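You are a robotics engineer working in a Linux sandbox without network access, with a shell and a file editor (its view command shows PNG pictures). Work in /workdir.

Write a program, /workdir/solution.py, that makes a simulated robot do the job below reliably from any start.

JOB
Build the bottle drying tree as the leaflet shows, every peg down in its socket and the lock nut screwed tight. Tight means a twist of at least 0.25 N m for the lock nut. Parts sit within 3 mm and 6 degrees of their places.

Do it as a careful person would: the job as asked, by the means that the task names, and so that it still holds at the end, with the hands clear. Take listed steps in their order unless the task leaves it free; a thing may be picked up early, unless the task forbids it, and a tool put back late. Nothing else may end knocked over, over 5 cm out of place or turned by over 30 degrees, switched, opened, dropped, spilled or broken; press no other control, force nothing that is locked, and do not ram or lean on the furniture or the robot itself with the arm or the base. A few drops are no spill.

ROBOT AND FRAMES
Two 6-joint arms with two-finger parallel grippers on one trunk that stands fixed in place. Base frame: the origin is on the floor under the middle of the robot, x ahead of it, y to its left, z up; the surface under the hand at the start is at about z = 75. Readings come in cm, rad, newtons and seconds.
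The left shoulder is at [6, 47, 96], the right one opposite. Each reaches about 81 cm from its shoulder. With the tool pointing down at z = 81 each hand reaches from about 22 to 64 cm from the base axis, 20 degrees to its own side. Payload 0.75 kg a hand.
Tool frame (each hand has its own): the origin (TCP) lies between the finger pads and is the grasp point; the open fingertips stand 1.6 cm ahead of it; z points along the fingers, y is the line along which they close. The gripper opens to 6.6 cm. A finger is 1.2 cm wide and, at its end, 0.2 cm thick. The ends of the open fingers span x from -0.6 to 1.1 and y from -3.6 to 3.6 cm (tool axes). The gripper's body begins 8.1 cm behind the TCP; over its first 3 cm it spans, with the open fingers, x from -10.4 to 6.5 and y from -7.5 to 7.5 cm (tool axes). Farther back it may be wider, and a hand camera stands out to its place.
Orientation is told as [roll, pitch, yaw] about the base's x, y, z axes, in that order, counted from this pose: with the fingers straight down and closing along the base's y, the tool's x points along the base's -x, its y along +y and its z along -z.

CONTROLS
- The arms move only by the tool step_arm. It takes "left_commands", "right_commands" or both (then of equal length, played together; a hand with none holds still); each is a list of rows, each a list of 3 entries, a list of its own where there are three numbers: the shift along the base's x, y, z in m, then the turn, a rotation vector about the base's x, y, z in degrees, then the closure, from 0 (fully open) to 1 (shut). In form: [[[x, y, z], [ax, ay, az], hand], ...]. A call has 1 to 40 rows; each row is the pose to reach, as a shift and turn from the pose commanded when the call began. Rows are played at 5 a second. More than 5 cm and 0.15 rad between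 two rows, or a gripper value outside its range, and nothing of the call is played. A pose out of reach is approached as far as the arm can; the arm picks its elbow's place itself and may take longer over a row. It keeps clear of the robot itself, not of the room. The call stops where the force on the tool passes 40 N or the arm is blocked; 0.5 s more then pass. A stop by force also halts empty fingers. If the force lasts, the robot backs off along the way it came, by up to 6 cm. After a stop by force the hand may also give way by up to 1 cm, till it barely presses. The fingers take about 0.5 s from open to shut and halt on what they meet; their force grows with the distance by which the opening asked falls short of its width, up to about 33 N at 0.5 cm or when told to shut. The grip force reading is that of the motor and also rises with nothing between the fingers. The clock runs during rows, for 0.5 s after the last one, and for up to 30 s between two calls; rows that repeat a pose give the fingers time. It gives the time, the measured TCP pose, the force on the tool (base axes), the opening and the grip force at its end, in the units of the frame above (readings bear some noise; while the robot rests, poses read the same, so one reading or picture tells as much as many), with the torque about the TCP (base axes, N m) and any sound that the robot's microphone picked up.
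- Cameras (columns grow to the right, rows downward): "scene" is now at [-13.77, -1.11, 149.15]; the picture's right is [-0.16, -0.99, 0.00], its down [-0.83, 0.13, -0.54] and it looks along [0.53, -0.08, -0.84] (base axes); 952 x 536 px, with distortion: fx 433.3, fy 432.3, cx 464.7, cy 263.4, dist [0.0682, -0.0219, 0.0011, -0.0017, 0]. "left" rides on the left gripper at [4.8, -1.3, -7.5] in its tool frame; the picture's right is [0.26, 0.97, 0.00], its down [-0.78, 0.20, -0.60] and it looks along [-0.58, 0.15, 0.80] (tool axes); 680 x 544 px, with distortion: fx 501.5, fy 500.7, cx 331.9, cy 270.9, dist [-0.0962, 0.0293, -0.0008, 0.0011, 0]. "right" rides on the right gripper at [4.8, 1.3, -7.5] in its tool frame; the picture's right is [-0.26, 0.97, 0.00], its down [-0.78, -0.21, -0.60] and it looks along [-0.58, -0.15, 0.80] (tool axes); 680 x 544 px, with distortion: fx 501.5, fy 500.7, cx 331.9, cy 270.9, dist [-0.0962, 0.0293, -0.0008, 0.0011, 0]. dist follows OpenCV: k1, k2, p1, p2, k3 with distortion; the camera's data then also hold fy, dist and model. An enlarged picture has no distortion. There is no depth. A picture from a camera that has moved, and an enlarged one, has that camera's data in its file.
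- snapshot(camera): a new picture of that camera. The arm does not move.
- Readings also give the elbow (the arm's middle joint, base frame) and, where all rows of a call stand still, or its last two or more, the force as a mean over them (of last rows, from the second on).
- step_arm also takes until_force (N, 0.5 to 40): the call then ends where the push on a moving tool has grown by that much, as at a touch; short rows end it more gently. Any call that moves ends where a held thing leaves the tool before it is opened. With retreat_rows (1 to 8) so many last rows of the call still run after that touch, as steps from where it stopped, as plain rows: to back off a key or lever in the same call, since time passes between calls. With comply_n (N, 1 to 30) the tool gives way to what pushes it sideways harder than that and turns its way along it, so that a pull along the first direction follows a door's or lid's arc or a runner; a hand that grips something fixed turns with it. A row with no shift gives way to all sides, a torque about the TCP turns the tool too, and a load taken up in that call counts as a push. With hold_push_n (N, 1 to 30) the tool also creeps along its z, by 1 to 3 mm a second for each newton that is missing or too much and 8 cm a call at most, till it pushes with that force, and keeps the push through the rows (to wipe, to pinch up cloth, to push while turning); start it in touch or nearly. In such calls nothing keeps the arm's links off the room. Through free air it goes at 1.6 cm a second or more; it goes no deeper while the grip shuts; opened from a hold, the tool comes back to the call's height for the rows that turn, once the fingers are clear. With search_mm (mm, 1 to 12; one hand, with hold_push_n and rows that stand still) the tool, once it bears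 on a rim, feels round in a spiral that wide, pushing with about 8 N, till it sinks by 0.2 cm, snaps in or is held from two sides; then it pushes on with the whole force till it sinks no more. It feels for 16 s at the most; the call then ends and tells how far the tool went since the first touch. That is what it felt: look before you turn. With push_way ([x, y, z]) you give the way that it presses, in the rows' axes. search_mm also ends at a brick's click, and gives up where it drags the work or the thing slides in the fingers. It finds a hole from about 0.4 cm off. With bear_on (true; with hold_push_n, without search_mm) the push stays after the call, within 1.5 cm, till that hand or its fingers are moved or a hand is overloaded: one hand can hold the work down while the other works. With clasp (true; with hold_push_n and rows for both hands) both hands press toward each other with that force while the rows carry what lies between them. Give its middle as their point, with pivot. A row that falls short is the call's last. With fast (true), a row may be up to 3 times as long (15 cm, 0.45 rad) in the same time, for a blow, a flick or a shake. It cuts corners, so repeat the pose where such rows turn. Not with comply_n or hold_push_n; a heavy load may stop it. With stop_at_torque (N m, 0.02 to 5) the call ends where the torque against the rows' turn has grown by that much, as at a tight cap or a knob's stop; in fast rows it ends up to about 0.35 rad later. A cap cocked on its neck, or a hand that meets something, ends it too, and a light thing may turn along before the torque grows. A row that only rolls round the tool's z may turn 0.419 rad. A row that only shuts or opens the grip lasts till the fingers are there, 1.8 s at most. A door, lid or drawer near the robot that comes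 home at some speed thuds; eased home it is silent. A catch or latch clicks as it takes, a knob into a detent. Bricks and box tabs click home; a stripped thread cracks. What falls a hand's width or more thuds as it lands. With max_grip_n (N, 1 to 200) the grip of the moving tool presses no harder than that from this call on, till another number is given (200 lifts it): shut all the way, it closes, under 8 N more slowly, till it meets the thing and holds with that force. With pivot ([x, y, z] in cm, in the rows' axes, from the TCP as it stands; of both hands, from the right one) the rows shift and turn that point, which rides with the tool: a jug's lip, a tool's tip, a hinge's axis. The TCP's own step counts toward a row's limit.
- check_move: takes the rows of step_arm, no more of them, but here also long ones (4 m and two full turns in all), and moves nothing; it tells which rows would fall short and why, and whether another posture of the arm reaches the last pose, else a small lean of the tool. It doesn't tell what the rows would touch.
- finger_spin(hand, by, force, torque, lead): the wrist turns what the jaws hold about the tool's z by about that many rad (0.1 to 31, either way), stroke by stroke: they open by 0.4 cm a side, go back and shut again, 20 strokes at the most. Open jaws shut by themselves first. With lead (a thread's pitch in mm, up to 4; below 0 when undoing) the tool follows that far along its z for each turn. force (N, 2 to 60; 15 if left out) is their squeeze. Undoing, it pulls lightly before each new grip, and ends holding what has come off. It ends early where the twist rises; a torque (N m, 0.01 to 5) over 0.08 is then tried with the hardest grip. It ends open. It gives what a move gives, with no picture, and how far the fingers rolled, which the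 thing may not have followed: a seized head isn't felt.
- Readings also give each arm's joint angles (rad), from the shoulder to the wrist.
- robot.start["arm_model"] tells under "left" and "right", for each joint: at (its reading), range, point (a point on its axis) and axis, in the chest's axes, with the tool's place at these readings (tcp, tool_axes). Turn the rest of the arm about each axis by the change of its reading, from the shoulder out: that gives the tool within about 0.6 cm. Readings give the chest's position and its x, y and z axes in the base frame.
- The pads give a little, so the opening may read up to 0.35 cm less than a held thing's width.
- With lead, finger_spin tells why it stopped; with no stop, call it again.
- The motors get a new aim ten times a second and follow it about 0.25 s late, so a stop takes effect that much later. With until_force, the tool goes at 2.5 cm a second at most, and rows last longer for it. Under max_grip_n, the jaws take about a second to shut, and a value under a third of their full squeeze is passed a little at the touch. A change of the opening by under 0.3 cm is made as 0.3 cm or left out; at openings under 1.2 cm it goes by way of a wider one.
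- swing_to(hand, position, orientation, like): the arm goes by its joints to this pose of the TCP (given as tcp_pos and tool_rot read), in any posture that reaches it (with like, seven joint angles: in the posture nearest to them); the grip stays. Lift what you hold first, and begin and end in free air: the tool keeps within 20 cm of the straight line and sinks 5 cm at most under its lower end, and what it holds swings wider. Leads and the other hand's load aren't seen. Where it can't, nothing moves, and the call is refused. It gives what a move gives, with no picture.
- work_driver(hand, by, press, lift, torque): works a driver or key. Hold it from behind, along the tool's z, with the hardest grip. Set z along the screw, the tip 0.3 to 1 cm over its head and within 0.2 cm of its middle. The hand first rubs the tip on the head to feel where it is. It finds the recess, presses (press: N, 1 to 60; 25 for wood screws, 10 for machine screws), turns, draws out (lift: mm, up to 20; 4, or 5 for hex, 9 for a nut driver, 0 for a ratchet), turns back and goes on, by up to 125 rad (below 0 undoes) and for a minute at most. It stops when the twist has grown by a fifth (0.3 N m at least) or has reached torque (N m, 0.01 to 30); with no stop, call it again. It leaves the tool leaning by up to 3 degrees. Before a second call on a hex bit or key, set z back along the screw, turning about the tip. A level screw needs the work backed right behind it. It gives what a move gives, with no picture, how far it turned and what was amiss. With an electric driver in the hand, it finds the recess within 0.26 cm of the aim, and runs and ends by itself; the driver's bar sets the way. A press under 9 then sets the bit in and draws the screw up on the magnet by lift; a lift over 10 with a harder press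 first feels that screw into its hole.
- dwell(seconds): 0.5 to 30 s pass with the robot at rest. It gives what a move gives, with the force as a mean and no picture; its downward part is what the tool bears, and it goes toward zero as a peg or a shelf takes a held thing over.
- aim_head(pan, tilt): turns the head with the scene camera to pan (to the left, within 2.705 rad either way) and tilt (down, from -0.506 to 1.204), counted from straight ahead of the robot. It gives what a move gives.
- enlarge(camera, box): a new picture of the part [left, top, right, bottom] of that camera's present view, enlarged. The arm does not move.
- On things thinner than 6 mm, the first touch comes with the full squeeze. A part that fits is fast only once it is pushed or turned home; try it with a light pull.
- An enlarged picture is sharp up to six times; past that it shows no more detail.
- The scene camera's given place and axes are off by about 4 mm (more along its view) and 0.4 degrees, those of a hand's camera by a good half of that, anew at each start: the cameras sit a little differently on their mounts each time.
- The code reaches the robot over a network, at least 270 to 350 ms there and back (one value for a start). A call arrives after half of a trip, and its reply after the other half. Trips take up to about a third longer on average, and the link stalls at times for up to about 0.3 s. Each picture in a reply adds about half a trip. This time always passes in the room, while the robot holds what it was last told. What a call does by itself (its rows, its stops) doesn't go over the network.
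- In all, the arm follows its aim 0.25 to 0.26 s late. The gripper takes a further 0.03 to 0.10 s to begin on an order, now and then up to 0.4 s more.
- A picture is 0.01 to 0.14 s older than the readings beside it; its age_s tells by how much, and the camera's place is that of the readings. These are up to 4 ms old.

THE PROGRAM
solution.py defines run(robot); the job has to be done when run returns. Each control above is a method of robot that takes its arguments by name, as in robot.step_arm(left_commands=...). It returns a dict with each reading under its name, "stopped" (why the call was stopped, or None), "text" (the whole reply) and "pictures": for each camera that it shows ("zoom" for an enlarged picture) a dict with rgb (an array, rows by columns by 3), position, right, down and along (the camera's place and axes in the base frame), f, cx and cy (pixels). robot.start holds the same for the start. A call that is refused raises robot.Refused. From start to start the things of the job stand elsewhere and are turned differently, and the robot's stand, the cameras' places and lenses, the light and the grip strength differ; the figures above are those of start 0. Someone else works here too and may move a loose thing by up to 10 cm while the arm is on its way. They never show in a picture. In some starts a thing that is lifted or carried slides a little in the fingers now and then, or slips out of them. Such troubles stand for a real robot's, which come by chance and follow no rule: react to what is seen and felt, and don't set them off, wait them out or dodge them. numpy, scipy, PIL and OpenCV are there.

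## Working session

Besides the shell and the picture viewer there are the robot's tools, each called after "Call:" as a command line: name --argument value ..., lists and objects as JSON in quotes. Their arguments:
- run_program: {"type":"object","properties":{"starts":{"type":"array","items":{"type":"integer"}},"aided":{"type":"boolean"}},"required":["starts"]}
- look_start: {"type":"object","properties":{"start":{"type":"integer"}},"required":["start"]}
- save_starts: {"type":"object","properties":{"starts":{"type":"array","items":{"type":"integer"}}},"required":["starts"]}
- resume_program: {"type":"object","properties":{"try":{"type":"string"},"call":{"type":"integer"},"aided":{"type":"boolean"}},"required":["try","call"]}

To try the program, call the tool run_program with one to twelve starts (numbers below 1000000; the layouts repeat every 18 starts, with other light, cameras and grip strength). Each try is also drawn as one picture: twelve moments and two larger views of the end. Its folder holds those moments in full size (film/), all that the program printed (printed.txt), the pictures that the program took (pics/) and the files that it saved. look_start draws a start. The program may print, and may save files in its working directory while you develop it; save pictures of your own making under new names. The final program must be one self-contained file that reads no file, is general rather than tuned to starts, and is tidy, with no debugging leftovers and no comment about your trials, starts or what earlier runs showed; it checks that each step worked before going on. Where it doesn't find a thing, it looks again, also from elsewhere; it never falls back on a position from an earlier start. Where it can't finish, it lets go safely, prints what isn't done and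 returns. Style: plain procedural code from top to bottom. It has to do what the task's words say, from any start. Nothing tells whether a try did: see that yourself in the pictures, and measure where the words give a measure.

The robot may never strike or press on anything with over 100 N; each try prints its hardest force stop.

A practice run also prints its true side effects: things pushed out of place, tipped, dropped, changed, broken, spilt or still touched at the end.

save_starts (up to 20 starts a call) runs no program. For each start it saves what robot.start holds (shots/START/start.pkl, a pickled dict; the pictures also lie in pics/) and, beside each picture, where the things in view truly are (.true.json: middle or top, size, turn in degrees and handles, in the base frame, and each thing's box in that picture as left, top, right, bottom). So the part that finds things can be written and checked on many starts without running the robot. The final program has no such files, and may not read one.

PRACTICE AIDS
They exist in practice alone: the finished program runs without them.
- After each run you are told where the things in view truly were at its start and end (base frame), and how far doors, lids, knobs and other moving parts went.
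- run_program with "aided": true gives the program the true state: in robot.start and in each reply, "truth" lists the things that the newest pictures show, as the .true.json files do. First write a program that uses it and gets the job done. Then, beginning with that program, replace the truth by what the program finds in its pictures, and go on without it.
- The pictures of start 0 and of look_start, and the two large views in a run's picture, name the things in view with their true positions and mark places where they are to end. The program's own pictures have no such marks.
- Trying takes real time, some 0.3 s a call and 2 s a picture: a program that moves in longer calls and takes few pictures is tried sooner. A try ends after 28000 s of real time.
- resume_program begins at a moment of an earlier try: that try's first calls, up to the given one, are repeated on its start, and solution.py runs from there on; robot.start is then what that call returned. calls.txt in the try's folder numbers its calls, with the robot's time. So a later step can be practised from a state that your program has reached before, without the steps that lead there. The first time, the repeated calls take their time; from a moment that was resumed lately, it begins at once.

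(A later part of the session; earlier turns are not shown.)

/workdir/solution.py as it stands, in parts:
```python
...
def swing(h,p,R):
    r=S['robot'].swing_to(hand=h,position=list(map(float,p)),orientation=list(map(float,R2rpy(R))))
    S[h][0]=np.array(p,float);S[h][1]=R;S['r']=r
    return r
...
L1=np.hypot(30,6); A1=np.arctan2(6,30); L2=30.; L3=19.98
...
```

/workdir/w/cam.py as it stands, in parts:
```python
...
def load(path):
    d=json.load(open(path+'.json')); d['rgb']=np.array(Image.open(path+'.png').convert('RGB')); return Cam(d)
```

View /workdir/w/a.png

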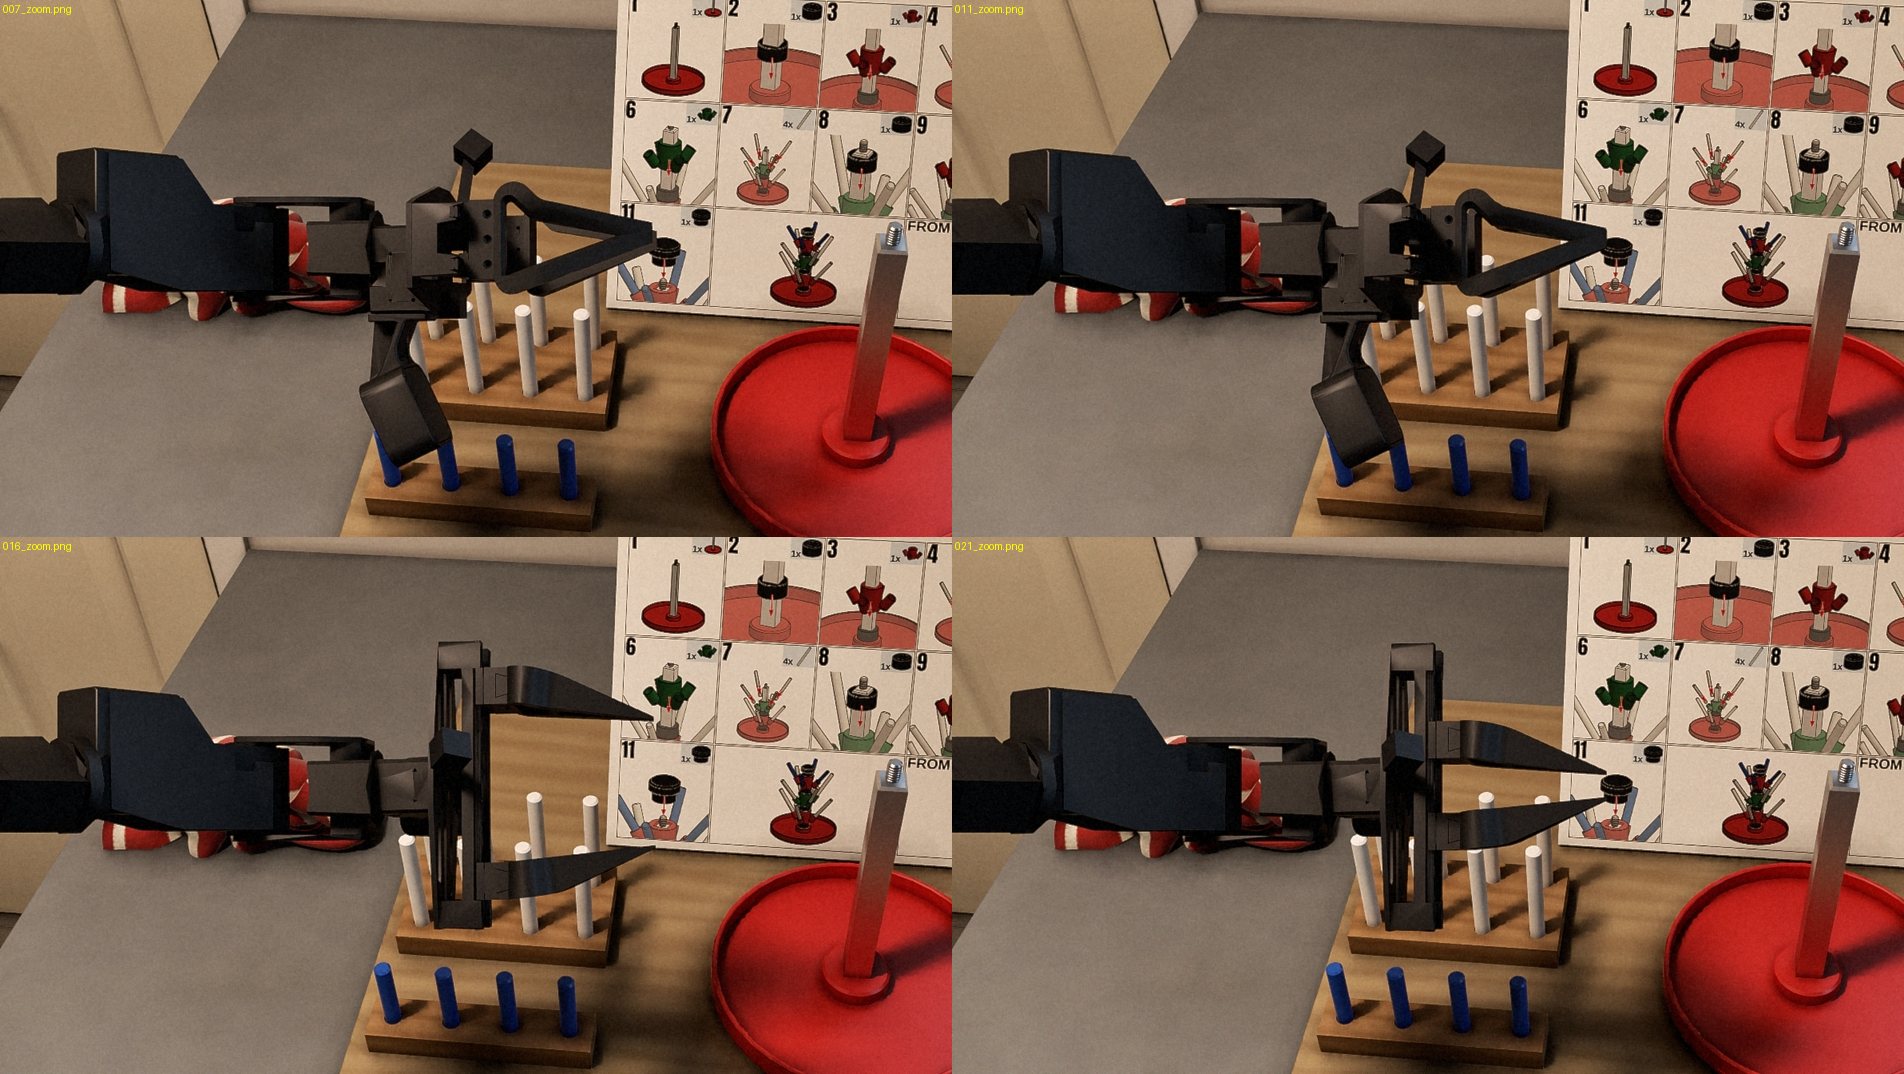

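View /workdir/w/b.png

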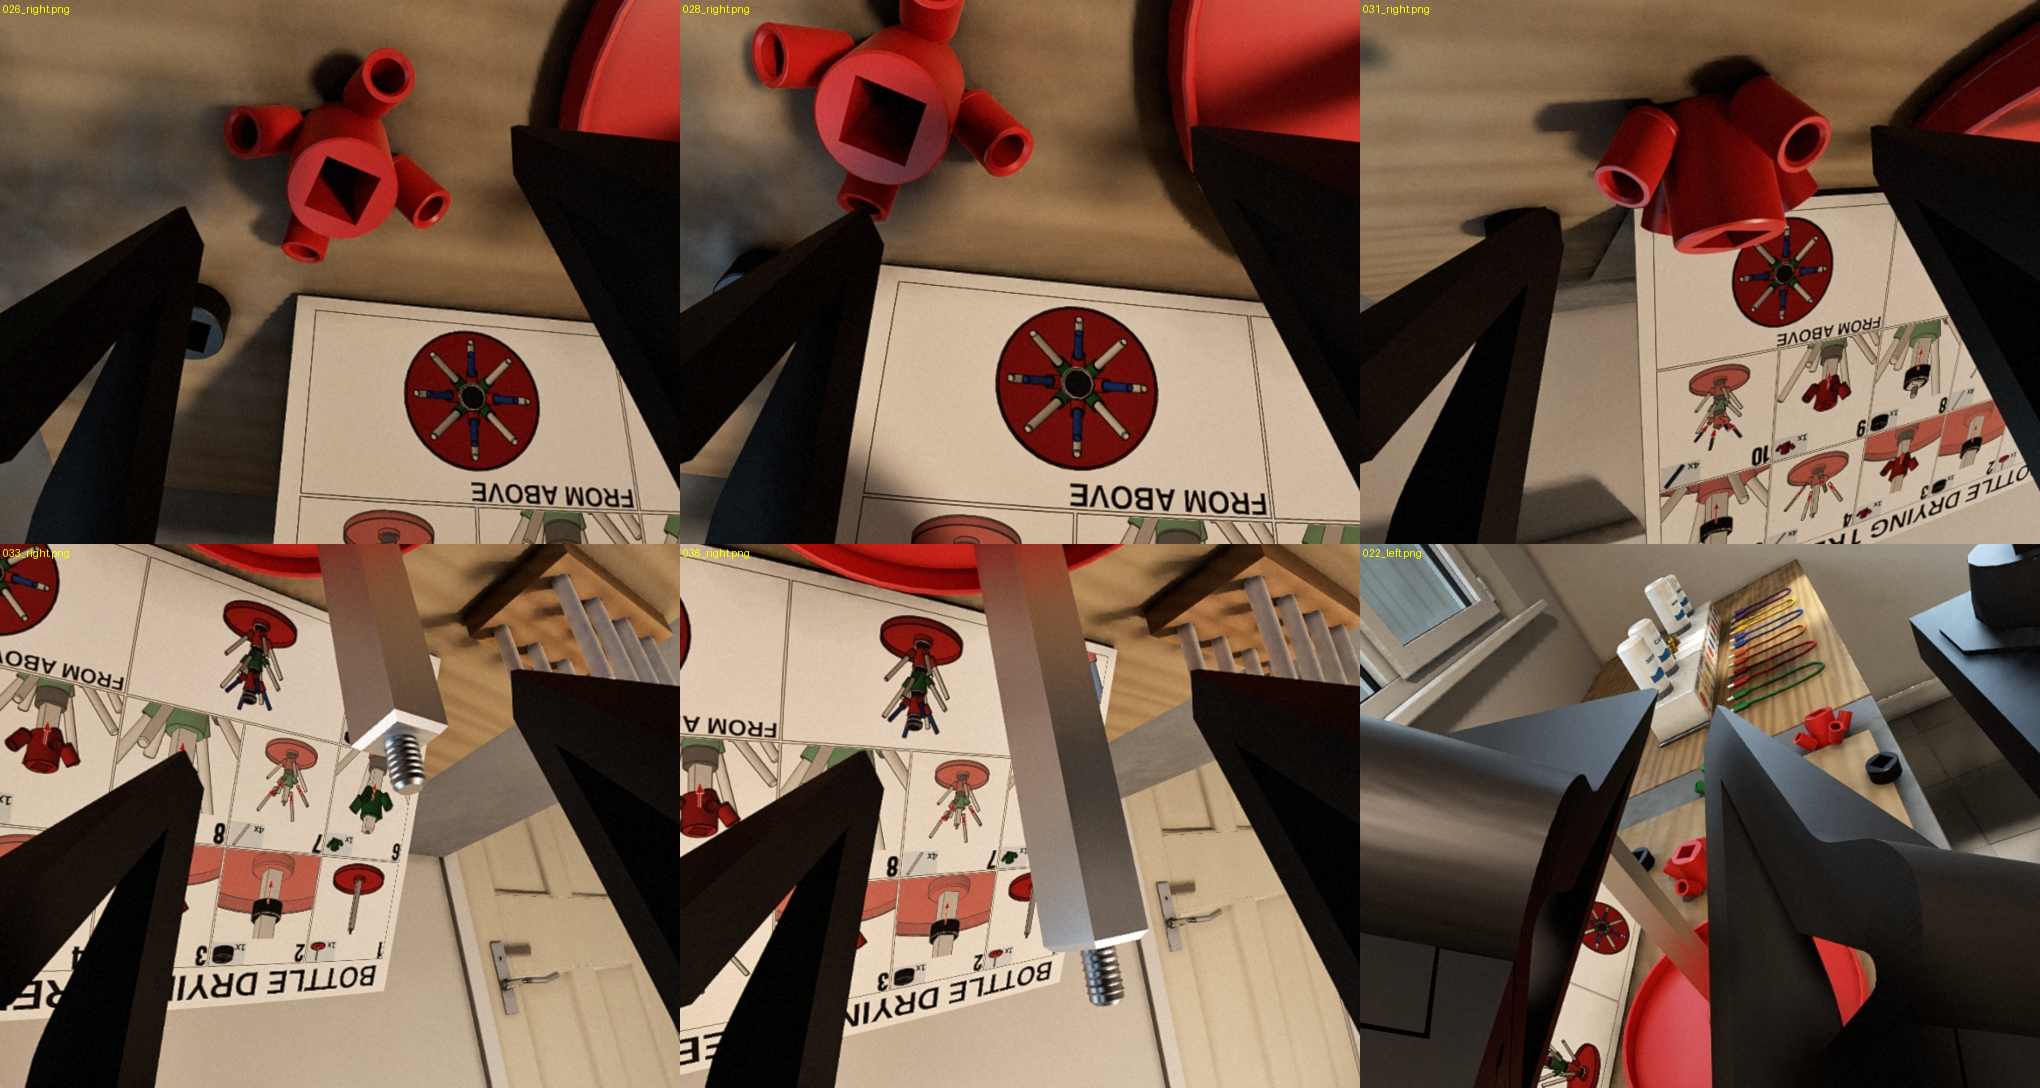

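```bash
cd /workdir && mkdir -p src
cat > src/00_head.py <<'EOF'
"""Builds the bottle drying tree. Lengths are in cm, angles in rad, poses are 4 x 4 matrices."""
import cv2
import numpy as np
from scipy.optimize import least_squares
from scipy.spatial import ConvexHull
from scipy.spatial.transform import Rotation

DEG = np.pi / 180
X, Y, Z = np.eye(3)


# ---------------------------------------------------------------- geometry

def unit(v):
    return np.asarray(v, float) / np.linalg.norm(v, axis=-1, keepdims=True)


def norm(v):
    return float(np.linalg.norm(v))


def rot(vector):
    return cv2.Rodrigues(np.asarray(vector, float))[0]


def rotvec(matrix):
    return Rotation.from_matrix(matrix[:3, :3]).as_rotvec()


def frame(position=(0, 0, 0), axes=np.eye(3)):
    pose = np.eye(4)
    pose[:3, :3], pose[:3, 3] = axes, position
    return pose


def spin(vector):
    return frame(axes=rot(vector))


def inv(pose):
    return frame(-pose[:3, 3] @ pose[:3, :3], pose[:3, :3].T)


def place(pose, points):
    return np.asarray(points, float) @ pose[:3, :3].T + pose[:3, 3]


def nudge(pose, twist):
    """The pose shifted by twist[:3] and turned about its own origin by twist[3:], in base axes."""
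    return frame(pose[:3, 3] + twist[:3], rot(twist[3:]) @ pose[:3, :3])


def twist_to(start, goal):
    return np.r_[goal[:3, 3] - start[:3, 3], rotvec(goal[:3, :3] @ start[:3, :3].T)]


def angle(a, b):
    return float(np.arccos(np.clip(unit(a) @ unit(b), -1, 1)))


def wrap(value, period=2 * np.pi):
    return (value + period / 2) % period - period / 2


def heading(vector):
    return float(np.arctan2(vector[1], vector[0]))


def turn_onto(a, b):
    """The least rotation that takes direction a to direction b."""
    axis = np.cross(a, b)
    return rot(axis / max(norm(axis), 1e-9) * angle(a, b))

EOF
cat > src/10_shapes.py <<'EOF'

# ---------------------------------------------------------------- the parts' shapes
# A shape holds edge samples (point, tangent and, on a tube's outline, its signed radius),
# convex solids (as planes) that hide what lies behind them, and balls to keep the hands off.

SIZE = dict(hub_r=1.9, hub_h=4.6, ring_h=2.0, hole=1.05,
            lean=35 * DEG, mouth_out=4.0, mouth_up=3.2, socket_len=3.0, socket_r=0.95, bore_r=0.66,
            peg_r=0.6, tray_r=11.1, rim=0.35, rim_h=2.1, floor_h=0.5, collar_r=2.6, collar_h=1.8,
            post=1.0, post_h=21.3, bevel=0.25, stud_r=0.48, stud_h=23.2,
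            nut_r=2.3, nut_h=2.8, neck_r=1.8, neck_h=1.5, nut_bevel=0.25)
PEG_LENGTH = {"long": 11.5, "short": 8.0}
FACES = 14


def circle(centre, axis, radius, count):
    turn = np.arange(count) * 2 * np.pi / count
    flat = np.c_[np.cos(turn), np.sin(turn), np.zeros(count)]
    return centre + radius * flat @ turn_onto(Z, axis).T


def hull(points):
    """The planes of the points' convex hull, padded to a common count."""
    planes = np.unique(ConvexHull(points).equations.round(5), axis=0)
    return planes[np.minimum(np.arange(FACES + 2), len(planes) - 1)]


def line_edges(a, b, step, radius=0.0):
    count = max(2, round(norm(np.subtract(b, a)) / step))
    share = (np.arange(count)[:, None] + 0.5) / count
    return np.c_[a + share * np.subtract(b, a), np.tile([*unit(np.subtract(b, a)), radius, step], (count, 1))]


def loop_edges(corners, step):
    return np.vstack([line_edges(a, b, step) for a, b in zip(corners, np.roll(corners, 1, 0))])


def circle_edges(centre, axis, radius, step):
    points = circle(centre, axis, radius, round(2 * np.pi * radius / step))
    return np.c_[points, unit(np.cross(axis, points - centre)), np.tile([0, step], (len(points), 1))]


def make_shape(edges=(), solids=(), balls=()):
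    return {"edges": np.vstack([np.zeros((0, 8)), *edges]),
            "solids": np.reshape(solids, (-1, FACES + 2, 4)),
            "balls": np.vstack([np.zeros((0, 4)), *balls])}


def join(*shapes):
    return {key: np.concatenate([shape[key] for shape in shapes]) for key in shapes[0]}


def moved(shape, pose):
    edges, solids, balls = (shape[key].copy() for key in ("edges", "solids", "balls"))
    edges[:, :3], edges[:, 3:6] = place(pose, edges[:, :3]), edges[:, 3:6] @ pose[:3, :3].T
    solids[..., :3] = solids[..., :3] @ pose[:3, :3].T
    solids[..., 3] -= solids[..., :3] @ pose[:3, 3]
    balls[:, :3] = place(pose, balls[:, :3])
    return {"edges": edges, "solids": solids, "balls": balls}


def tube(low, high, radius, step=0.25, ends=(True, True)):
    """An upright cylinder between two heights."""
    edges = [line_edges(low * Z, high * Z, step, side * radius) for side in (-1, 1)]
    edges += [circle_edges(z * Z, Z, radius, step) for z, shown in zip((low, high), ends) if shown]
    solid = hull(np.vstack([circle(z * Z, Z, radius, FACES) for z in (low, high)]))
    ball = min(radius, 0.6, (high - low) / 2)
    heights = np.linspace(low + ball, high - ball, max(2, round((high - low) / 0.7)))
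    rings = [circle(z * Z, Z, radius - ball, max(1, round(8 * (radius - ball)))) for z in heights]
    return make_shape(edges, [solid], [np.c_[ring, np.full(len(ring), ball)] for ring in rings])


def square(half, z):
    return np.array([[half, half, z], [-half, half, z], [-half, -half, z], [half, -half, z]])


def sleeve(height):
    """A spacer ring or a hub's body; the origin is in the middle of its underside."""
    holes = [loop_edges(square(SIZE["hole"], z), 0.15) for z in (0, height)]
    return join(tube(0, height, SIZE["hub_r"]), make_shape(holes))


def socket_pose(colour, index):
    """A socket's mouth on its hub, with z pointing out of it."""
    turn = spin(Z * (index * 90 + (45 if colour == "green" else 0)) * DEG)
    return turn @ frame([SIZE["mouth_out"], 0, SIZE["mouth_up"]], rot(Y * SIZE["lean"]))


def hub_shape(colour):
    socket = join(tube(-SIZE["socket_len"], 0, SIZE["socket_r"], 0.2, (False, True)),
                  make_shape([circle_edges(0 * Z, Z, SIZE["bore_r"], 0.15)]))
    return join(sleeve(SIZE["hub_h"]), *[moved(socket, socket_pose(colour, i)) for i in range(4)])


def peg_shape(length):
    """A peg; the origin is in the middle of its lower end."""
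    return tube(0.1, length - 0.1, SIZE["peg_r"], 0.25)


def nut_shape():
    top, neck, radius, bevel = (SIZE[key] for key in ("nut_h", "neck_h", "nut_r", "nut_bevel"))
    return join(tube(0, neck, SIZE["neck_r"], ends=(True, False)), tube(neck, top - bevel, radius),
                make_shape([circle_edges(top * Z, Z, radius - bevel, 0.25)]))


def base_shape():
    """The tray with its square post; the origin is in the middle of its underside."""
    radius, rim, half, top, bevel = (SIZE[key] for key in ("tray_r", "rim_h", "post", "post_h", "bevel"))
    foot, shoulder, crown = square(half, SIZE["collar_h"]), square(half, top), square(half - bevel, top + bevel)
    edges = [circle_edges(z * Z, Z, r, 0.7) for z, r in ((0, radius), (rim, radius), (rim, radius - SIZE["rim"]))]
    edges += [line_edges(a, b, 0.35) for a, b in zip(foot, shoulder)]
    edges += [loop_edges(foot, 0.25), loop_edges(shoulder, 0.15)]
    wall = np.c_[circle((rim - 0.4) * Z, Z, radius - 0.3, 90), np.full(90, 0.4)]
    post = np.c_[np.linspace(SIZE["collar_h"] * Z, (top - 1) * Z, 24), np.full(24, 1.4 * half)]
    floor = hull(np.vstack([circle(z * Z, Z, radius, FACES) for z in (0, SIZE["floor_h"])]))
    return join(make_shape(edges, [floor, hull(np.vstack([foot, shoulder, crown]))], [wall, post]),
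                tube(SIZE["floor_h"], SIZE["collar_h"], SIZE["collar_r"], 0.3),
                tube(top + bevel, SIZE["stud_h"], SIZE["stud_r"], 0.2, (False, True)))


def box_corners(xs, ys, zs):
    return np.array([[x, y, z] for x in xs for y in ys for z in zs], float)


def gripper_blocks(hand, width):
    """The corners of the gripper's convex blocks in its tool frame; the fingers come first."""
    blocks = []
    for side in (-1, 1):
        tip = box_corners((-0.6, 0.6), side * (width / 2 + np.array([0, 0.2])), [1.6])
        heel = box_corners((-3.0, 2.7), side * (width / 2 + np.array([0.5, 2.6])), [-4.9, -7.5])
        blocks.append(np.vstack([tip, heel]))
    lens = 1.3 * SIDE[hand]
    return blocks + [box_corners((-3.0, 2.7), (-7.5, 7.5), (-7.4, -10.5)),
                     box_corners((-4.3, 1.8), (-2.5, 2.5), (-8.1, -22)),
                     box_corners((-11.8, -4), (-2.2, 2.2), (-9, -13.8)),
                     box_corners((2.7, 5.9), (lens - 1, lens + 1), (-6.7, -8.9))]

EOF
cat > src/20_vision.py <<'EOF'

# ---------------------------------------------------------------- fitting shapes to pictures
# A view is a picture with its camera's pose; a thing is a shape with its pose. Each has a
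# "doubt": the covariance of its pose's twist, or None where the pose is to stay as it is.

def doubt(shift, turn, axes=np.eye(3)):
    """A pose's covariance from its errors along (cm) and about (degrees) the given axes."""
    both = np.kron(np.eye(2), axes[:3, :3])
    return both @ np.diag(np.r_[np.ones(3) * shift, np.ones(3) * turn * DEG] ** 2) @ both.T


def told_pose(picture):
    left, _, right = np.linalg.svd(np.array([picture["right"], picture["down"], picture["along"]]).T)
    return frame(picture["position"], left @ right)


def make_view(picture, pose):
    rgb = np.asarray(picture["rgb"])
    return {"rgb": rgb, "soft": cv2.GaussianBlur(rgb.astype(np.float32), (0, 0), 0.9),
            "focal": np.array([picture["f"], picture.get("fy", picture["f"])]),
            "centre": np.array([picture["cx"], picture["cy"]]),
            "dist": np.array(picture.get("dist", np.zeros(5)), float),
            "pose": pose, "doubt": None, "screens": make_shape()["solids"]}


def project(view, points):
    """The points' pixels and depths."""
    local = place(inv(view["pose"]), np.atleast_2d(points))
    depth = np.maximum(local[:, 2], 1e-3)
    x, y = np.clip(local[:, :2] / depth[:, None], -1.8, 1.8).T
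    k1, k2, p1, p2, k3 = view["dist"]
    r2 = x * x + y * y
    gain = 1 + k1 * r2 + k2 * r2 ** 2 + k3 * r2 ** 3
    bent = np.c_[x * gain + 2 * p1 * x * y + p2 * (r2 + 2 * x * x), y * gain + 2 * p2 * x * y + p1 * (r2 + 2 * y * y)]
    return bent * view["focal"] + view["centre"], depth


def sight_line(view, pixel):
    matrix = np.array([[view["focal"][0], 0, view["centre"][0]], [0, view["focal"][1], view["centre"][1]], Z])
    flat = cv2.undistortPoints(np.array([[pixel]], float), matrix, view["dist"])[0, 0]
    return view["pose"][:3, :3] @ unit([*flat, 1])


def at_height(view, pixel, z):
    eye, way = view["pose"][:3, 3], sight_line(view, pixel)
    return eye + way * (z - eye[2]) / way[2]


def inside(view, pixels, border=4):
    return np.all((pixels > border) & (pixels < np.array(view["rgb"].shape[1::-1]) - 1 - border), axis=-1)


def hidden(points, eye, solids):
    """Which points have a solid between them and the eye."""
    shut = np.zeros(len(points), bool)
    for planes in solids:
        near = points @ planes[:, :3].T + planes[:, 3] + 0.02
        far = eye @ planes[:, :3].T + planes[:, 3] + 0.02
        cross = near / np.where(np.abs(near - far) < 1e-9, 1e-9, near - far)
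        enter = np.where(near > far, cross, 0).max(1, initial=0)
        leave = np.where(near <= far, cross, 1).min(1, initial=1)
        shut |= enter < leave
    return shut


def outline(view, thing, keep=slice(None)):
    """The thing's edge samples in the view: points, pixels, normals, depths and lengths in pixels."""
    edges, pose = thing["shape"]["edges"][keep], thing["pose"]
    points, along, radius = place(pose, edges[:, :3]), edges[:, 3:6] @ pose[:3, :3].T, edges[:, 6:7]
    to_eye = view["pose"][:3, 3] - points
    to_eye -= along * np.sum(to_eye * along, 1, keepdims=True)
    reach = np.linalg.norm(to_eye, axis=1, keepdims=True) + 1e-9
    cosine = np.minimum(np.abs(radius) / reach, 1)
    points = points + (np.abs(radius) * cosine * to_eye + radius * np.sqrt(1 - cosine ** 2) * np.cross(along, to_eye)) / reach
    pixels, depth = project(view, points)
    run = (project(view, points + 0.01 * along)[0] - pixels) * 100
    length = np.linalg.norm(run, axis=1) + 1e-9
    return points, pixels, run[:, ::-1] * [1, -1] / length[:, None], depth, length * edges[:, 7]


def shown(view, thing, things):
    """The numbers of the thing's edge samples that the view shows."""
    points, pixels, _, depth, _ = outline(view, thing)
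    keep = np.flatnonzero(inside(view, pixels) & (depth > 2))
    solids = [view["screens"]] + [moved(other["shape"], other["pose"])["solids"] for other in things]
    return keep[~hidden(points[keep], view["pose"][:3, 3], np.concatenate(solids))]


def sample(image, pixels):
    pixels = pixels.astype(np.float32)
    return cv2.remap(image, pixels[..., 0], pixels[..., 1], cv2.INTER_LINEAR, borderMode=cv2.BORDER_REPLICATE)


def seek_edges(view, pixels, normals, spread):
    """For each sample: how far along its normal the likeliest edge lies, and how clear it is (0 to 1)."""
    half = int(2.5 * spread) + 3
    steps = np.arange(-half, half + 1.0)
    line = pixels[:, None] + steps[:, None] * normals[:, None]
    across = (normals[:, ::-1] * [1.5, -1.5])[:, None]
    middle, before, after = (sample(view["soft"], line + side * across) for side in (0, -1, 1))
    light = cv2.blur(middle.mean(2), (9, 1))[:, 1:-1] + 25
    profile = (middle + before + after) / 3
    slope = np.linalg.norm(profile[:, 2:] - profile[:, :-2], axis=2) / light
    slant = np.linalg.norm(after - before, axis=2)[:, 1:-1] / light
    centre, left, right = slope[:, 1:-1], slope[:, :-2], slope[:, 2:]
    clear = np.clip(centre - 0.8 * slant[:, 1:-1] - 0.03, 0, None)
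    clear = np.where((centre >= left) & (centre > right), clear / (clear + 0.1), 0)
    best = np.argmax(clear * np.exp(-0.5 * (steps[2:-2] / spread) ** 2), axis=1)
    at = np.arange(len(best)), best
    shift = 0.5 * (right[at] - left[at]) / np.maximum(2 * centre[at] - left[at] - right[at], 1e-6)
    return steps[2:-2][best] + np.clip(shift, -0.5, 0.5), clear[at]


def fit(views, things, spreads=(6, 4, 3, 2, 1.5, 1.2), others=()):
    """Moves the poses of the views and things, within their doubts, till the edges meet.

    Others only hide. Each thing gets its "match" (the share of its shown edges that were met), the
    length "seen" of these edges in pixels, and its "left" doubt."""
    free = [item for item in (*things, *views) if item["doubt"] is not None]
    slot = {id(item): slice(6 * i, 6 * i + 6) for i, item in enumerate(free)}
    for item in free:
        item.setdefault("prior", item["pose"])
    for turn, spread in enumerate(spreads):
        if turn % 3 == 0:
            keeps = [(view, thing, shown(view, thing, (*things, *others))) for view in views for thing in things]
        rows, gaps, weights, owners = [np.zeros((0, 6 * len(free)))], [np.zeros(0)], [np.zeros(0)], []
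        for view, thing, keep in keeps:
            if len(keep) == 0:
                continue
            points, pixels, normals, depth, length = outline(view, thing, keep)
            gap, clear = seek_edges(view, pixels, normals, spread)
            pull = np.c_[normals * view["focal"], -np.sum(normals * (pixels - view["centre"]), 1)] / depth[:, None]
            pull = pull @ view["pose"][:3, :3].T
            row = np.zeros((len(keep), 6 * len(free)))
            for item, sign in ((thing, 1), (view, -1)):
                if id(item) in slot:
                    row[:, slot[id(item)]] = sign * np.c_[pull, np.cross(points - item["pose"][:3, 3], pull)]
            rows.append(row)
            gaps.append(gap)
            weights.append(clear * np.minimum(length / 10, 1))
            owners.append((thing, length, clear, gap))
        rows, gaps, weights = np.vstack(rows), np.concatenate(gaps), np.concatenate(weights)
        stiff, back = np.zeros((6 * len(free),) * 2), np.zeros(6 * len(free))
        for item in free:
            stiff[slot[id(item)], slot[id(item)]] = np.linalg.inv(item["doubt"])
            back[slot[id(item)]] = twist_to(item["pose"], item["prior"])
        step = np.zeros(len(back))
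        for _ in range(4):
            trust = weights / (1 + ((gaps - rows @ step) / (0.6 * spread)) ** 2) ** 2 / (0.5 * spread) ** 2
            total = stiff + rows.T @ (rows * trust[:, None])
            step = np.linalg.solve(total, stiff @ back + rows.T @ (gaps * trust))
        for item in free:
            item["pose"] = nudge(item["pose"], step[slot[id(item)]])
    left = np.linalg.inv(total)
    for item in free:
        item["left"] = left[slot[id(item)], slot[id(item)]]
        del item["prior"]
    for thing in things:
        mine = [owner[1:] for owner in owners if owner[0] is thing]
        thing["seen"] = sum(length.sum() for length, _, _ in mine)
        met = sum(length @ (np.minimum(clear * 2, 1) * (np.abs(gap) < 1.8)) for length, clear, gap in mine)
        thing["match"] = met / max(thing["seen"], 1)


def edge_maps(view):
    """For eight directions of an edge's normal, how much each pixel looks like such an edge."""
    if "maps" not in view:
        light = cv2.blur(view["soft"].mean(2), (9, 9))[..., None] + 25
        du, dv = (cv2.Sobel(view["soft"], -1, *order, scale=0.25) / light for order in ((1, 0), (0, 1)))
        uu, uv, vv = (du * du).sum(2), (du * dv).sum(2), (dv * dv).sum(2)
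        maps = []
        for turn in np.arange(8) * np.pi / 8:
            c, s = np.float32(np.cos(turn)), np.float32(np.sin(turn))
            across = np.sqrt(np.maximum(c * c * uu + 2 * c * s * uv + s * s * vv, 0))
            along = np.sqrt(np.maximum(uu + vv - across ** 2, 0))
            maps.append(cv2.GaussianBlur((across - 1.5 * along).clip(-0.1, None) / (across + along + 0.15), (0, 0), 1.5))
        view["maps"] = np.array(maps)
    return view["maps"]


def slide(view, thing, reach, others=()):
    """The best score of the thing's outline when slid up to reach pixels over the view, and its pose there."""
    keep = shown(view, thing, (thing, *others))
    if len(keep) < 8:
        return -1.0, thing["pose"]
    points, pixels, normals, depth, length = outline(view, thing, keep[::len(keep) // 250 + 1])
    reach = int(reach)
    maps = np.pad(edge_maps(view), ((0, 0), (reach, reach), (reach, reach))) if reach else edge_maps(view)
    bins = np.round(np.arctan2(normals[:, 1], normals[:, 0]) * 8 / np.pi).astype(int) % 8
    scores = np.zeros((2 * reach + 1, 2 * reach + 1), np.float32)
    for (u, v), way, weight in zip(np.round(pixels).astype(int), bins, length / length.sum()):
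        scores += np.float32(weight) * maps[way, v:v + 2 * reach + 1, u:u + 2 * reach + 1]
    shift = np.array(np.unravel_index(scores.argmax(), scores.shape))[::-1] - reach
    middle = pixels.mean(0)
    swing = turn_onto(sight_line(view, middle), sight_line(view, middle + shift))
    arm = points.mean(0) - view["pose"][:3, 3]
    return float(scores.max()), frame(swing @ arm - arm) @ thing["pose"]

EOF
cat > w/dev.py <<'EOF'
import glob,json,pickle,sys,time
from PIL import Image
for _f in sorted(glob.glob('/workdir/src/[0-9]*.py')): exec(compile(open(_f).read(),_f,'exec'))
np.set_printoptions(precision=2,suppress=True,linewidth=200)
def loadpic(path):
    d=json.load(open(path+'.json')); d['rgb']=np.array(Image.open(path+'.png').convert('RGB')); return d
def loadview(path):
    d=loadpic(path); return make_view(d,told_pose(d))
def overlay(view,things,others=(),sc=1,crop=False):
    im=cv2.resize(view['rgb'],None,fx=sc,fy=sc,interpolation=cv2.INTER_CUBIC); allp=[]
    for t in things:
        k=shown(view,t,(*things,*others))
        if len(k)==0: continue
        P,uv,n,d,l=outline(view,t,k); gap,cl=seek_edges(view,uv,n,1.2); allp.append(uv)
        for (u,v),g,c in zip(uv,gap,cl):
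            cv2.circle(im,(int((u+.5)*sc*16-8),int((v+.5)*sc*16-8)),18,(0,255,0) if abs(g)<1.8 and c>.25 else (0,200,255),-1,cv2.LINE_AA,4)
    if crop and allp:
        a=np.vstack(allp)*sc; lo=np.maximum(a.min(0)-25,0).astype(int); hi=(a.max(0)+25).astype(int); im=im[lo[1]:hi[1],lo[0]:hi[0]]
    return im
def sheet(ims,path,cols=3,cell=None):
    if cell:
        ims=[cv2.resize(i,None,fx=min(cell/i.shape[1],cell/i.shape[0]),fy=min(cell/i.shape[1],cell/i.shape[0]),interpolation=cv2.INTER_AREA) for i in ims]
    w=max(i.shape[1] for i in ims);h=max(i.shape[0] for i in ims)
    M=np.zeros((h*((len(ims)+cols-1)//cols),w*cols,3),np.uint8)
    for k,i in enumerate(ims): M[k//cols*h:k//cols*h+i.shape[0],k%cols*w:k%cols*w+i.shape[1]]=i
    Image.fromarray(M).save(path)
EOF
cat > w/dims.py <<'EOF'
exec(open('/workdir/w/dev.py').read())
def dimfit(cases,keys,rounds=6):
    # cases: list of (view, builder, pose)
    for it in range(rounds):
        H=np.zeros((len(keys),)*2); b=np.zeros(len(keys)); ms=[]
        for c in cases:
            v,build=c[0],c[1]; t=dict(shape=build(),pose=c[2],doubt=c[3] if len(c)>3 else doubt(2,10))
            sp=max(1.3,4-it); fit([v],[t],(sp+2,sp+1,sp,sp)); c[2]=t['pose']; ms.append(t['match'])
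            k=shown(v,t,[t]); P,uv,n,d,l=outline(v,t,k); gap,cl=seek_edges(v,uv,n,sp); J=[]
            for key in keys:
                SIZE[key]+=1e-3; s2=build(); SIZE[key]-=1e-3
                assert len(s2['edges'])==len(t['shape']['edges']),key
                J.append(np.sum((outline(v,dict(t,shape=s2),k)[1]-uv)*n,1)/1e-3)
            for e in np.eye(6): J.append(np.sum((outline(v,dict(t,pose=nudge(t['pose'],e*1e-4)),k)[1]-uv)*n,1)/1e-4)
            J=np.array(J).T; w=cl/(1+(gap/sp)**2)**2*np.minimum(l/10,1); A=J.T@(J*w[:,None]); g=J.T@(gap*w); m=len(keys)
            A[m:,m:]+=np.linalg.inv(t['doubt'])
            Sx=A[:m,m:]@np.linalg.inv(A[m:,m:]); H+=A[:m,:m]-Sx@A[m:,:m]; b+=g[:m]-Sx@g[m:]
        dx=np.linalg.solve(H+np.eye(len(keys))*30,b)
        for key,x in zip(keys,dx): SIZE[key]+=x
    print({k:round(float(SIZE[k]),3) for k in keys},np.sqrt(np.diag(np.linalg.inv(H+np.eye(len(keys))))).round(3).tolist(),np.round(ms,2))
if __name__=='__main__':
    hub=lambda:hub_shape('red')
    cases=[]
    T=frame([52.6,-30.1,76.2],rot(Z*-17*DEG))
    for f,reach in (('006_start0/pics/026_right',60),('006_start0/pics/028_right',60),('006_start0/pics/031_right',70),('003_start0/pics/012_zoom',20),('003_start0/pics/010_zoom',20),('003_start0/pics/000_right',40)):
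        v=loadview('runs/'+f); t=dict(shape=hub(),pose=T)
        t0=time.time(); sc,p=slide(v,t,reach); print(sc,time.time()-t0)
        cases.append([v,hub,p])
    dimfit(cases,['lean','mouth_out','mouth_up','socket_r','bore_r','hole'],9)
    for c in cases: print(c[2][:3,3],rotvec(c[2])/DEG)
    sheet([overlay(c[0],[dict(shape=hub(),pose=c[2])],sc=3,crop=True) for c in cases],'w/a.png',3,600)
EOF
python3 w/dims.py
```

```text
0.2873312532901764 0.09571647644042969
0.2804957628250122 0.06352019309997559
0.2087675929069519 0.07456755638122559
0.3102805018424988 0.10321903228759766
0.3129660487174988 0.09758949279785156
0.3021131753921509 0.06015801429748535
{'lean': 0.609, 'mouth_out': 3.833, 'mouth_up': 3.007, 'socket_r': 0.911, 'bore_r': 0.687, 'hole': 0.985} [0.005, 0.009, 0.012, 0.004, 0.008, 0.005] [0.87 0.84 0.84 0.86 0.84 0.84]
[ 52.61 -29.75  76.94] [  0.15  -0.9  -18.37]
[ 52.56 -29.46  76.77] [  0.42  -0.77 -18.39]
[ 51.31 -30.28  76.14] [  0.13   1.13 -17.65]
[ 50.43 -28.44  78.69] [ -0.16   0.08 -16.38]
[ 50.4  -28.43  78.72] [ -0.08   0.05 -16.41]
[ 51.97 -29.4   77.67] [  0.59  -0.75 -18.25]
```

View /workdir/w/a.png

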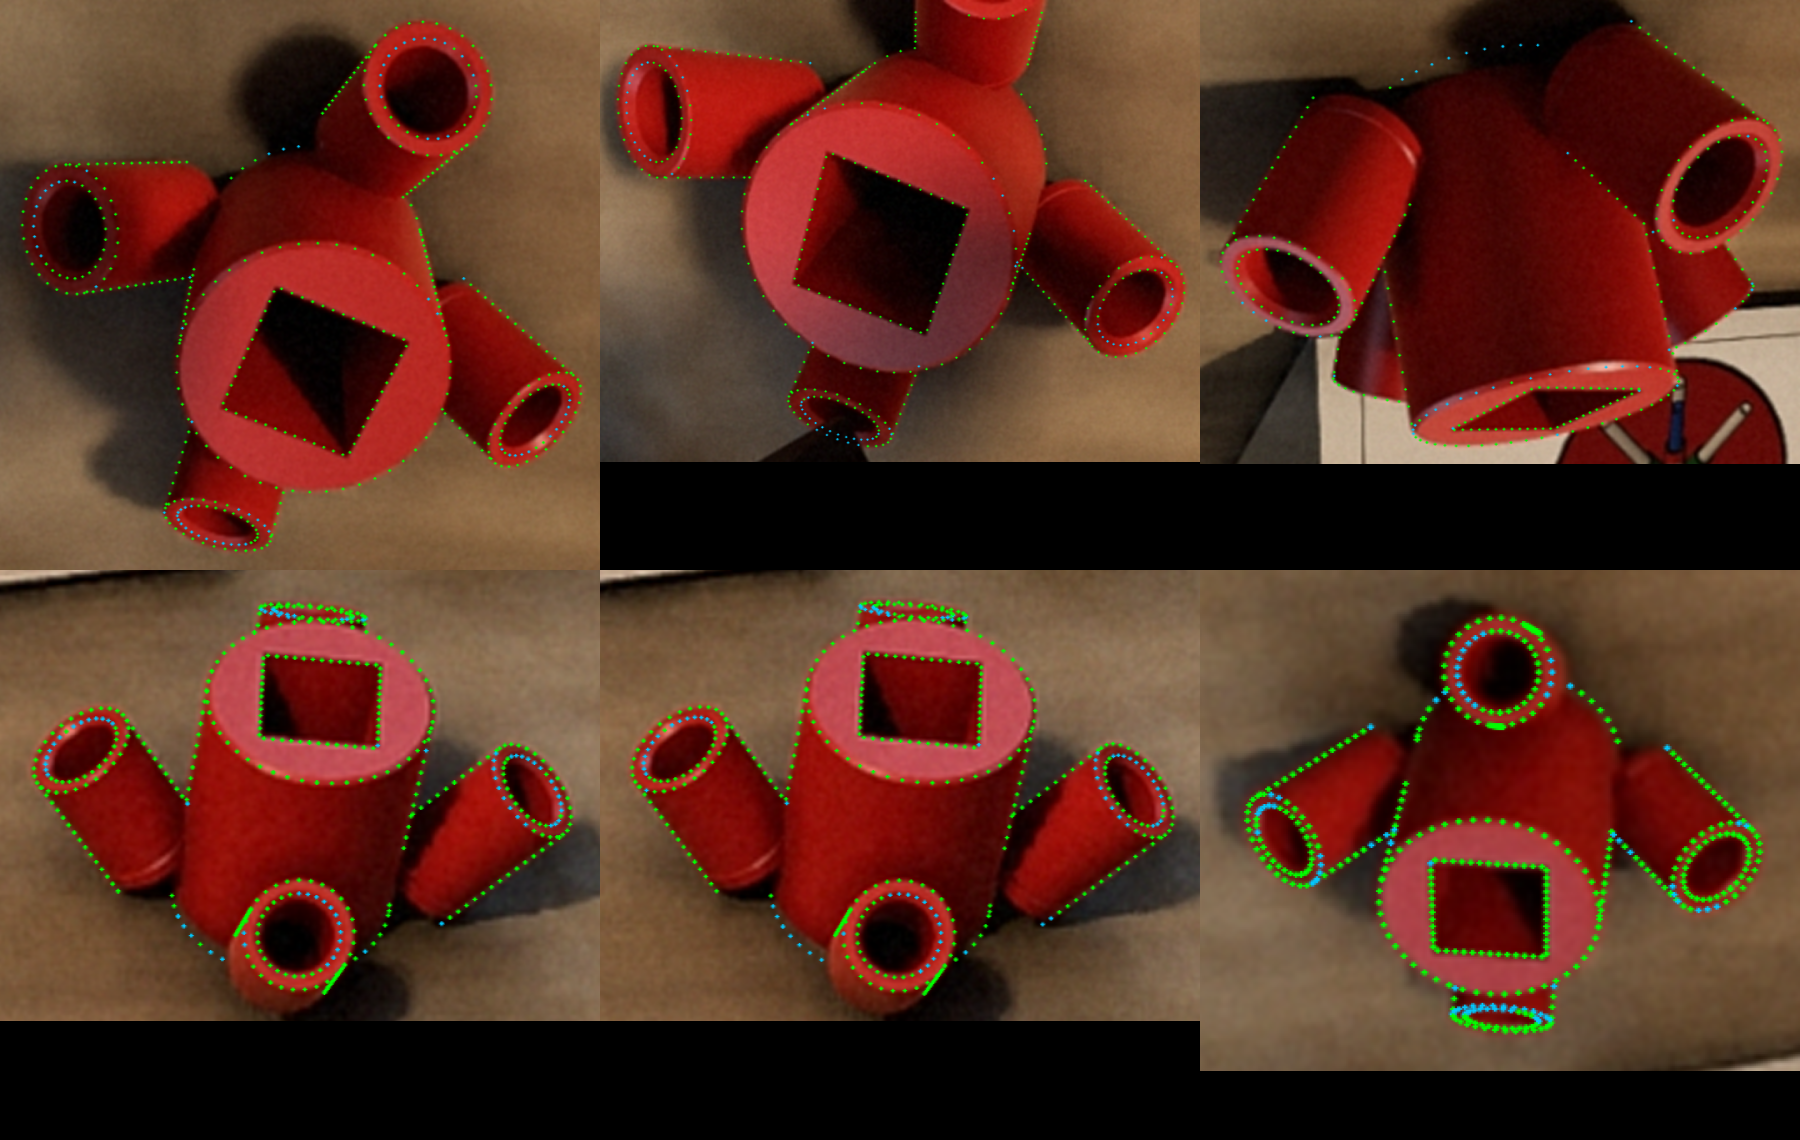

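```bash
cd /workdir && python3 - <<'EOF'
import re
s=open('src/10_shapes.py').read()
s=s.replace('SIZE = dict(hub_r=1.9, hub_h=4.6, ring_h=2.0, hole=1.05,','SIZE = dict(hub_r=2.0, hub_h=4.6, ring_r=1.9, ring_h=2.0, hole=1.04, funnel_r=0.77, funnel_h=0.12,')
s=s.replace('mouth_out=4.0, mouth_up=3.2, socket_len=3.0, socket_r=0.95, bore_r=0.66','mouth_out=4.03, mouth_up=2.95, socket_len=2.9, socket_r=0.95, bore_r=0.63')
s=s.replace('def sleeve(height):','def sleeve(radius, height):').replace('tube(0, height, SIZE["hub_r"])','tube(0, height, radius)').replace('sleeve(SIZE["hub_h"])','sleeve(SIZE["hub_r"], SIZE["hub_h"])')
s=s.replace('''    socket = join(tube(-SIZE["socket_len"], 0, SIZE["socket_r"], 0.2, (False, True)),
                  make_shape([circle_edges(0 * Z, Z, SIZE["bore_r"], 0.15)]))''','''    socket = join(tube(-SIZE["socket_len"], 0, SIZE["socket_r"], 0.2),
                  make_shape([circle_edges(0 * Z, Z, SIZE["bore_r"], 0.15)]))''')
s=s.replace('def peg_shape','def ring_shape():\n    return sleeve(SIZE["ring_r"], SIZE["ring_h"])\n\n\ndef peg_shape')
open('src/10_shapes.py','w').write(s)
EOF
cat > w/dims2.py <<'EOF'
__name__='x'; exec(open('/workdir/w/dims.py').read())
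hub=lambda:hub_shape('red')
cases=[]
T=frame([52.6,-30.1,76.2],rot(Z*-17*DEG)); flat=doubt([1,1,.15],[.5,.5,10])
for f,reach in (('006_start0/pics/026_right',60),('006_start0/pics/028_right',60),('006_start0/pics/031_right',70),('003_start0/pics/012_zoom',20),('003_start0/pics/010_zoom',20),('003_start0/pics/009_zoom',30)):
    v=loadview('runs/'+f); sc,p=slide(v,dict(shape=hub(),pose=T),reach)
    cases.append([v,hub,p])
dimfit(cases[:5],['hub_r','lean','mouth_out','mouth_up','socket_r','bore_r','hole','socket_len'],9)
for c in cases: print(c[2][:3,3],rotvec(c[2])/DEG)
ims=[overlay(c[0],[dict(shape=hub(),pose=c[2])],sc=3,crop=True) for c in cases[:3]]
cases=[]
for f,p,y in (('003_start0/pics/012_zoom',[36.2,-35.2],-86),('003_start0/pics/012_zoom',[28.9,-36.9],-143),('003_start0/pics/003_zoom',[62.6,-36.7],-103),('003_start0/pics/012_zoom',[62.6,-36.7],-103),('003_start0/pics/000_right',[36.2,-35.2],-86)):
    v=loadview('runs/'+f); sc,p=slide(v,dict(shape=ring_shape(),pose=frame([*p,76.2],rot(Z*y*DEG))),25); cases.append([v,ring_shape,p,doubt([1,1,.05],[.5,.5,10])])
dimfit(cases,['ring_r','ring_h','hole'],6)
for c in cases: print(c[2][:3,3],rotvec(c[2])/DEG)
ims+=[overlay(c[0],[dict(shape=ring_shape(),pose=c[2])],sc=4,crop=True) for c in cases[1:3]]
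cases=[]
for f in ('003_start0/pics/013_zoom',):
    v=loadview('runs/'+f); sc,p=slide(v,dict(shape=nut_shape(),pose=frame([29.8,-5.2,76.2])),60); cases.append([v,nut_shape,p,doubt([1,1,.02],[.1,.1,1])])
dimfit(cases,['nut_r','nut_h','neck_h','neck_r','nut_bevel'],8)
for c in cases: print(c[2][:3,3],rotvec(c[2])/DEG)
ims+=[overlay(c[0],[dict(shape=nut_shape(),pose=c[2])],sc=2,crop=True) for c in cases]
sheet(ims,'w/a.png',3,500)
cases=[]
for f,reach in (('003_start0/pics/010_zoom',20),('003_start0/pics/009_zoom',30),('003_start0/pics/000_right',40),('006_start0/pics/007_zoom',20),('006_start0/pics/033_right',70),('006_start0/pics/036_right',70)):
    v=loadview('runs/'+f); sc,p=slide(v,dict(shape=base_shape(),pose=frame([47,-10.4,76.2])),reach); cases.append([v,base_shape,p,doubt([1,1,.1],[.5,.5,3]) if 'zoom' in f else doubt(1,3)])
dimfit(cases,['tray_r','rim','rim_h','floor_h','collar_r','collar_h','post','post_h','stud_r','stud_h'],10)
for c in cases: print(c[2][:3,3],rotvec(c[2])/DEG)
sheet([overlay(c[0],[dict(shape=base_shape(),pose=c[2])],sc=2,crop=True) for c in cases],'w/b.png',3,640)
EOF
python3 w/dims2.py
```

```text
Traceback (most recent call last):
  File "/workdir/w/dims2.py", line 8, in <module>
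    dimfit(cases[:5],['hub_r','lean','mouth_out','mouth_up','socket_r','bore_r','hole','socket_len'],9)
    ~~~~~~^^^^^^^^^^^^^^^^^^^^^^^^^^^^^^^^^^^^^^^^^^^^^^^^^^^^^^^^^^^^^^^^^^^^^^^^^^^^^^^^^^^^^^^^^^^^^
  File "<string>", line 12, in dimfit
AssertionError: socket_len
```

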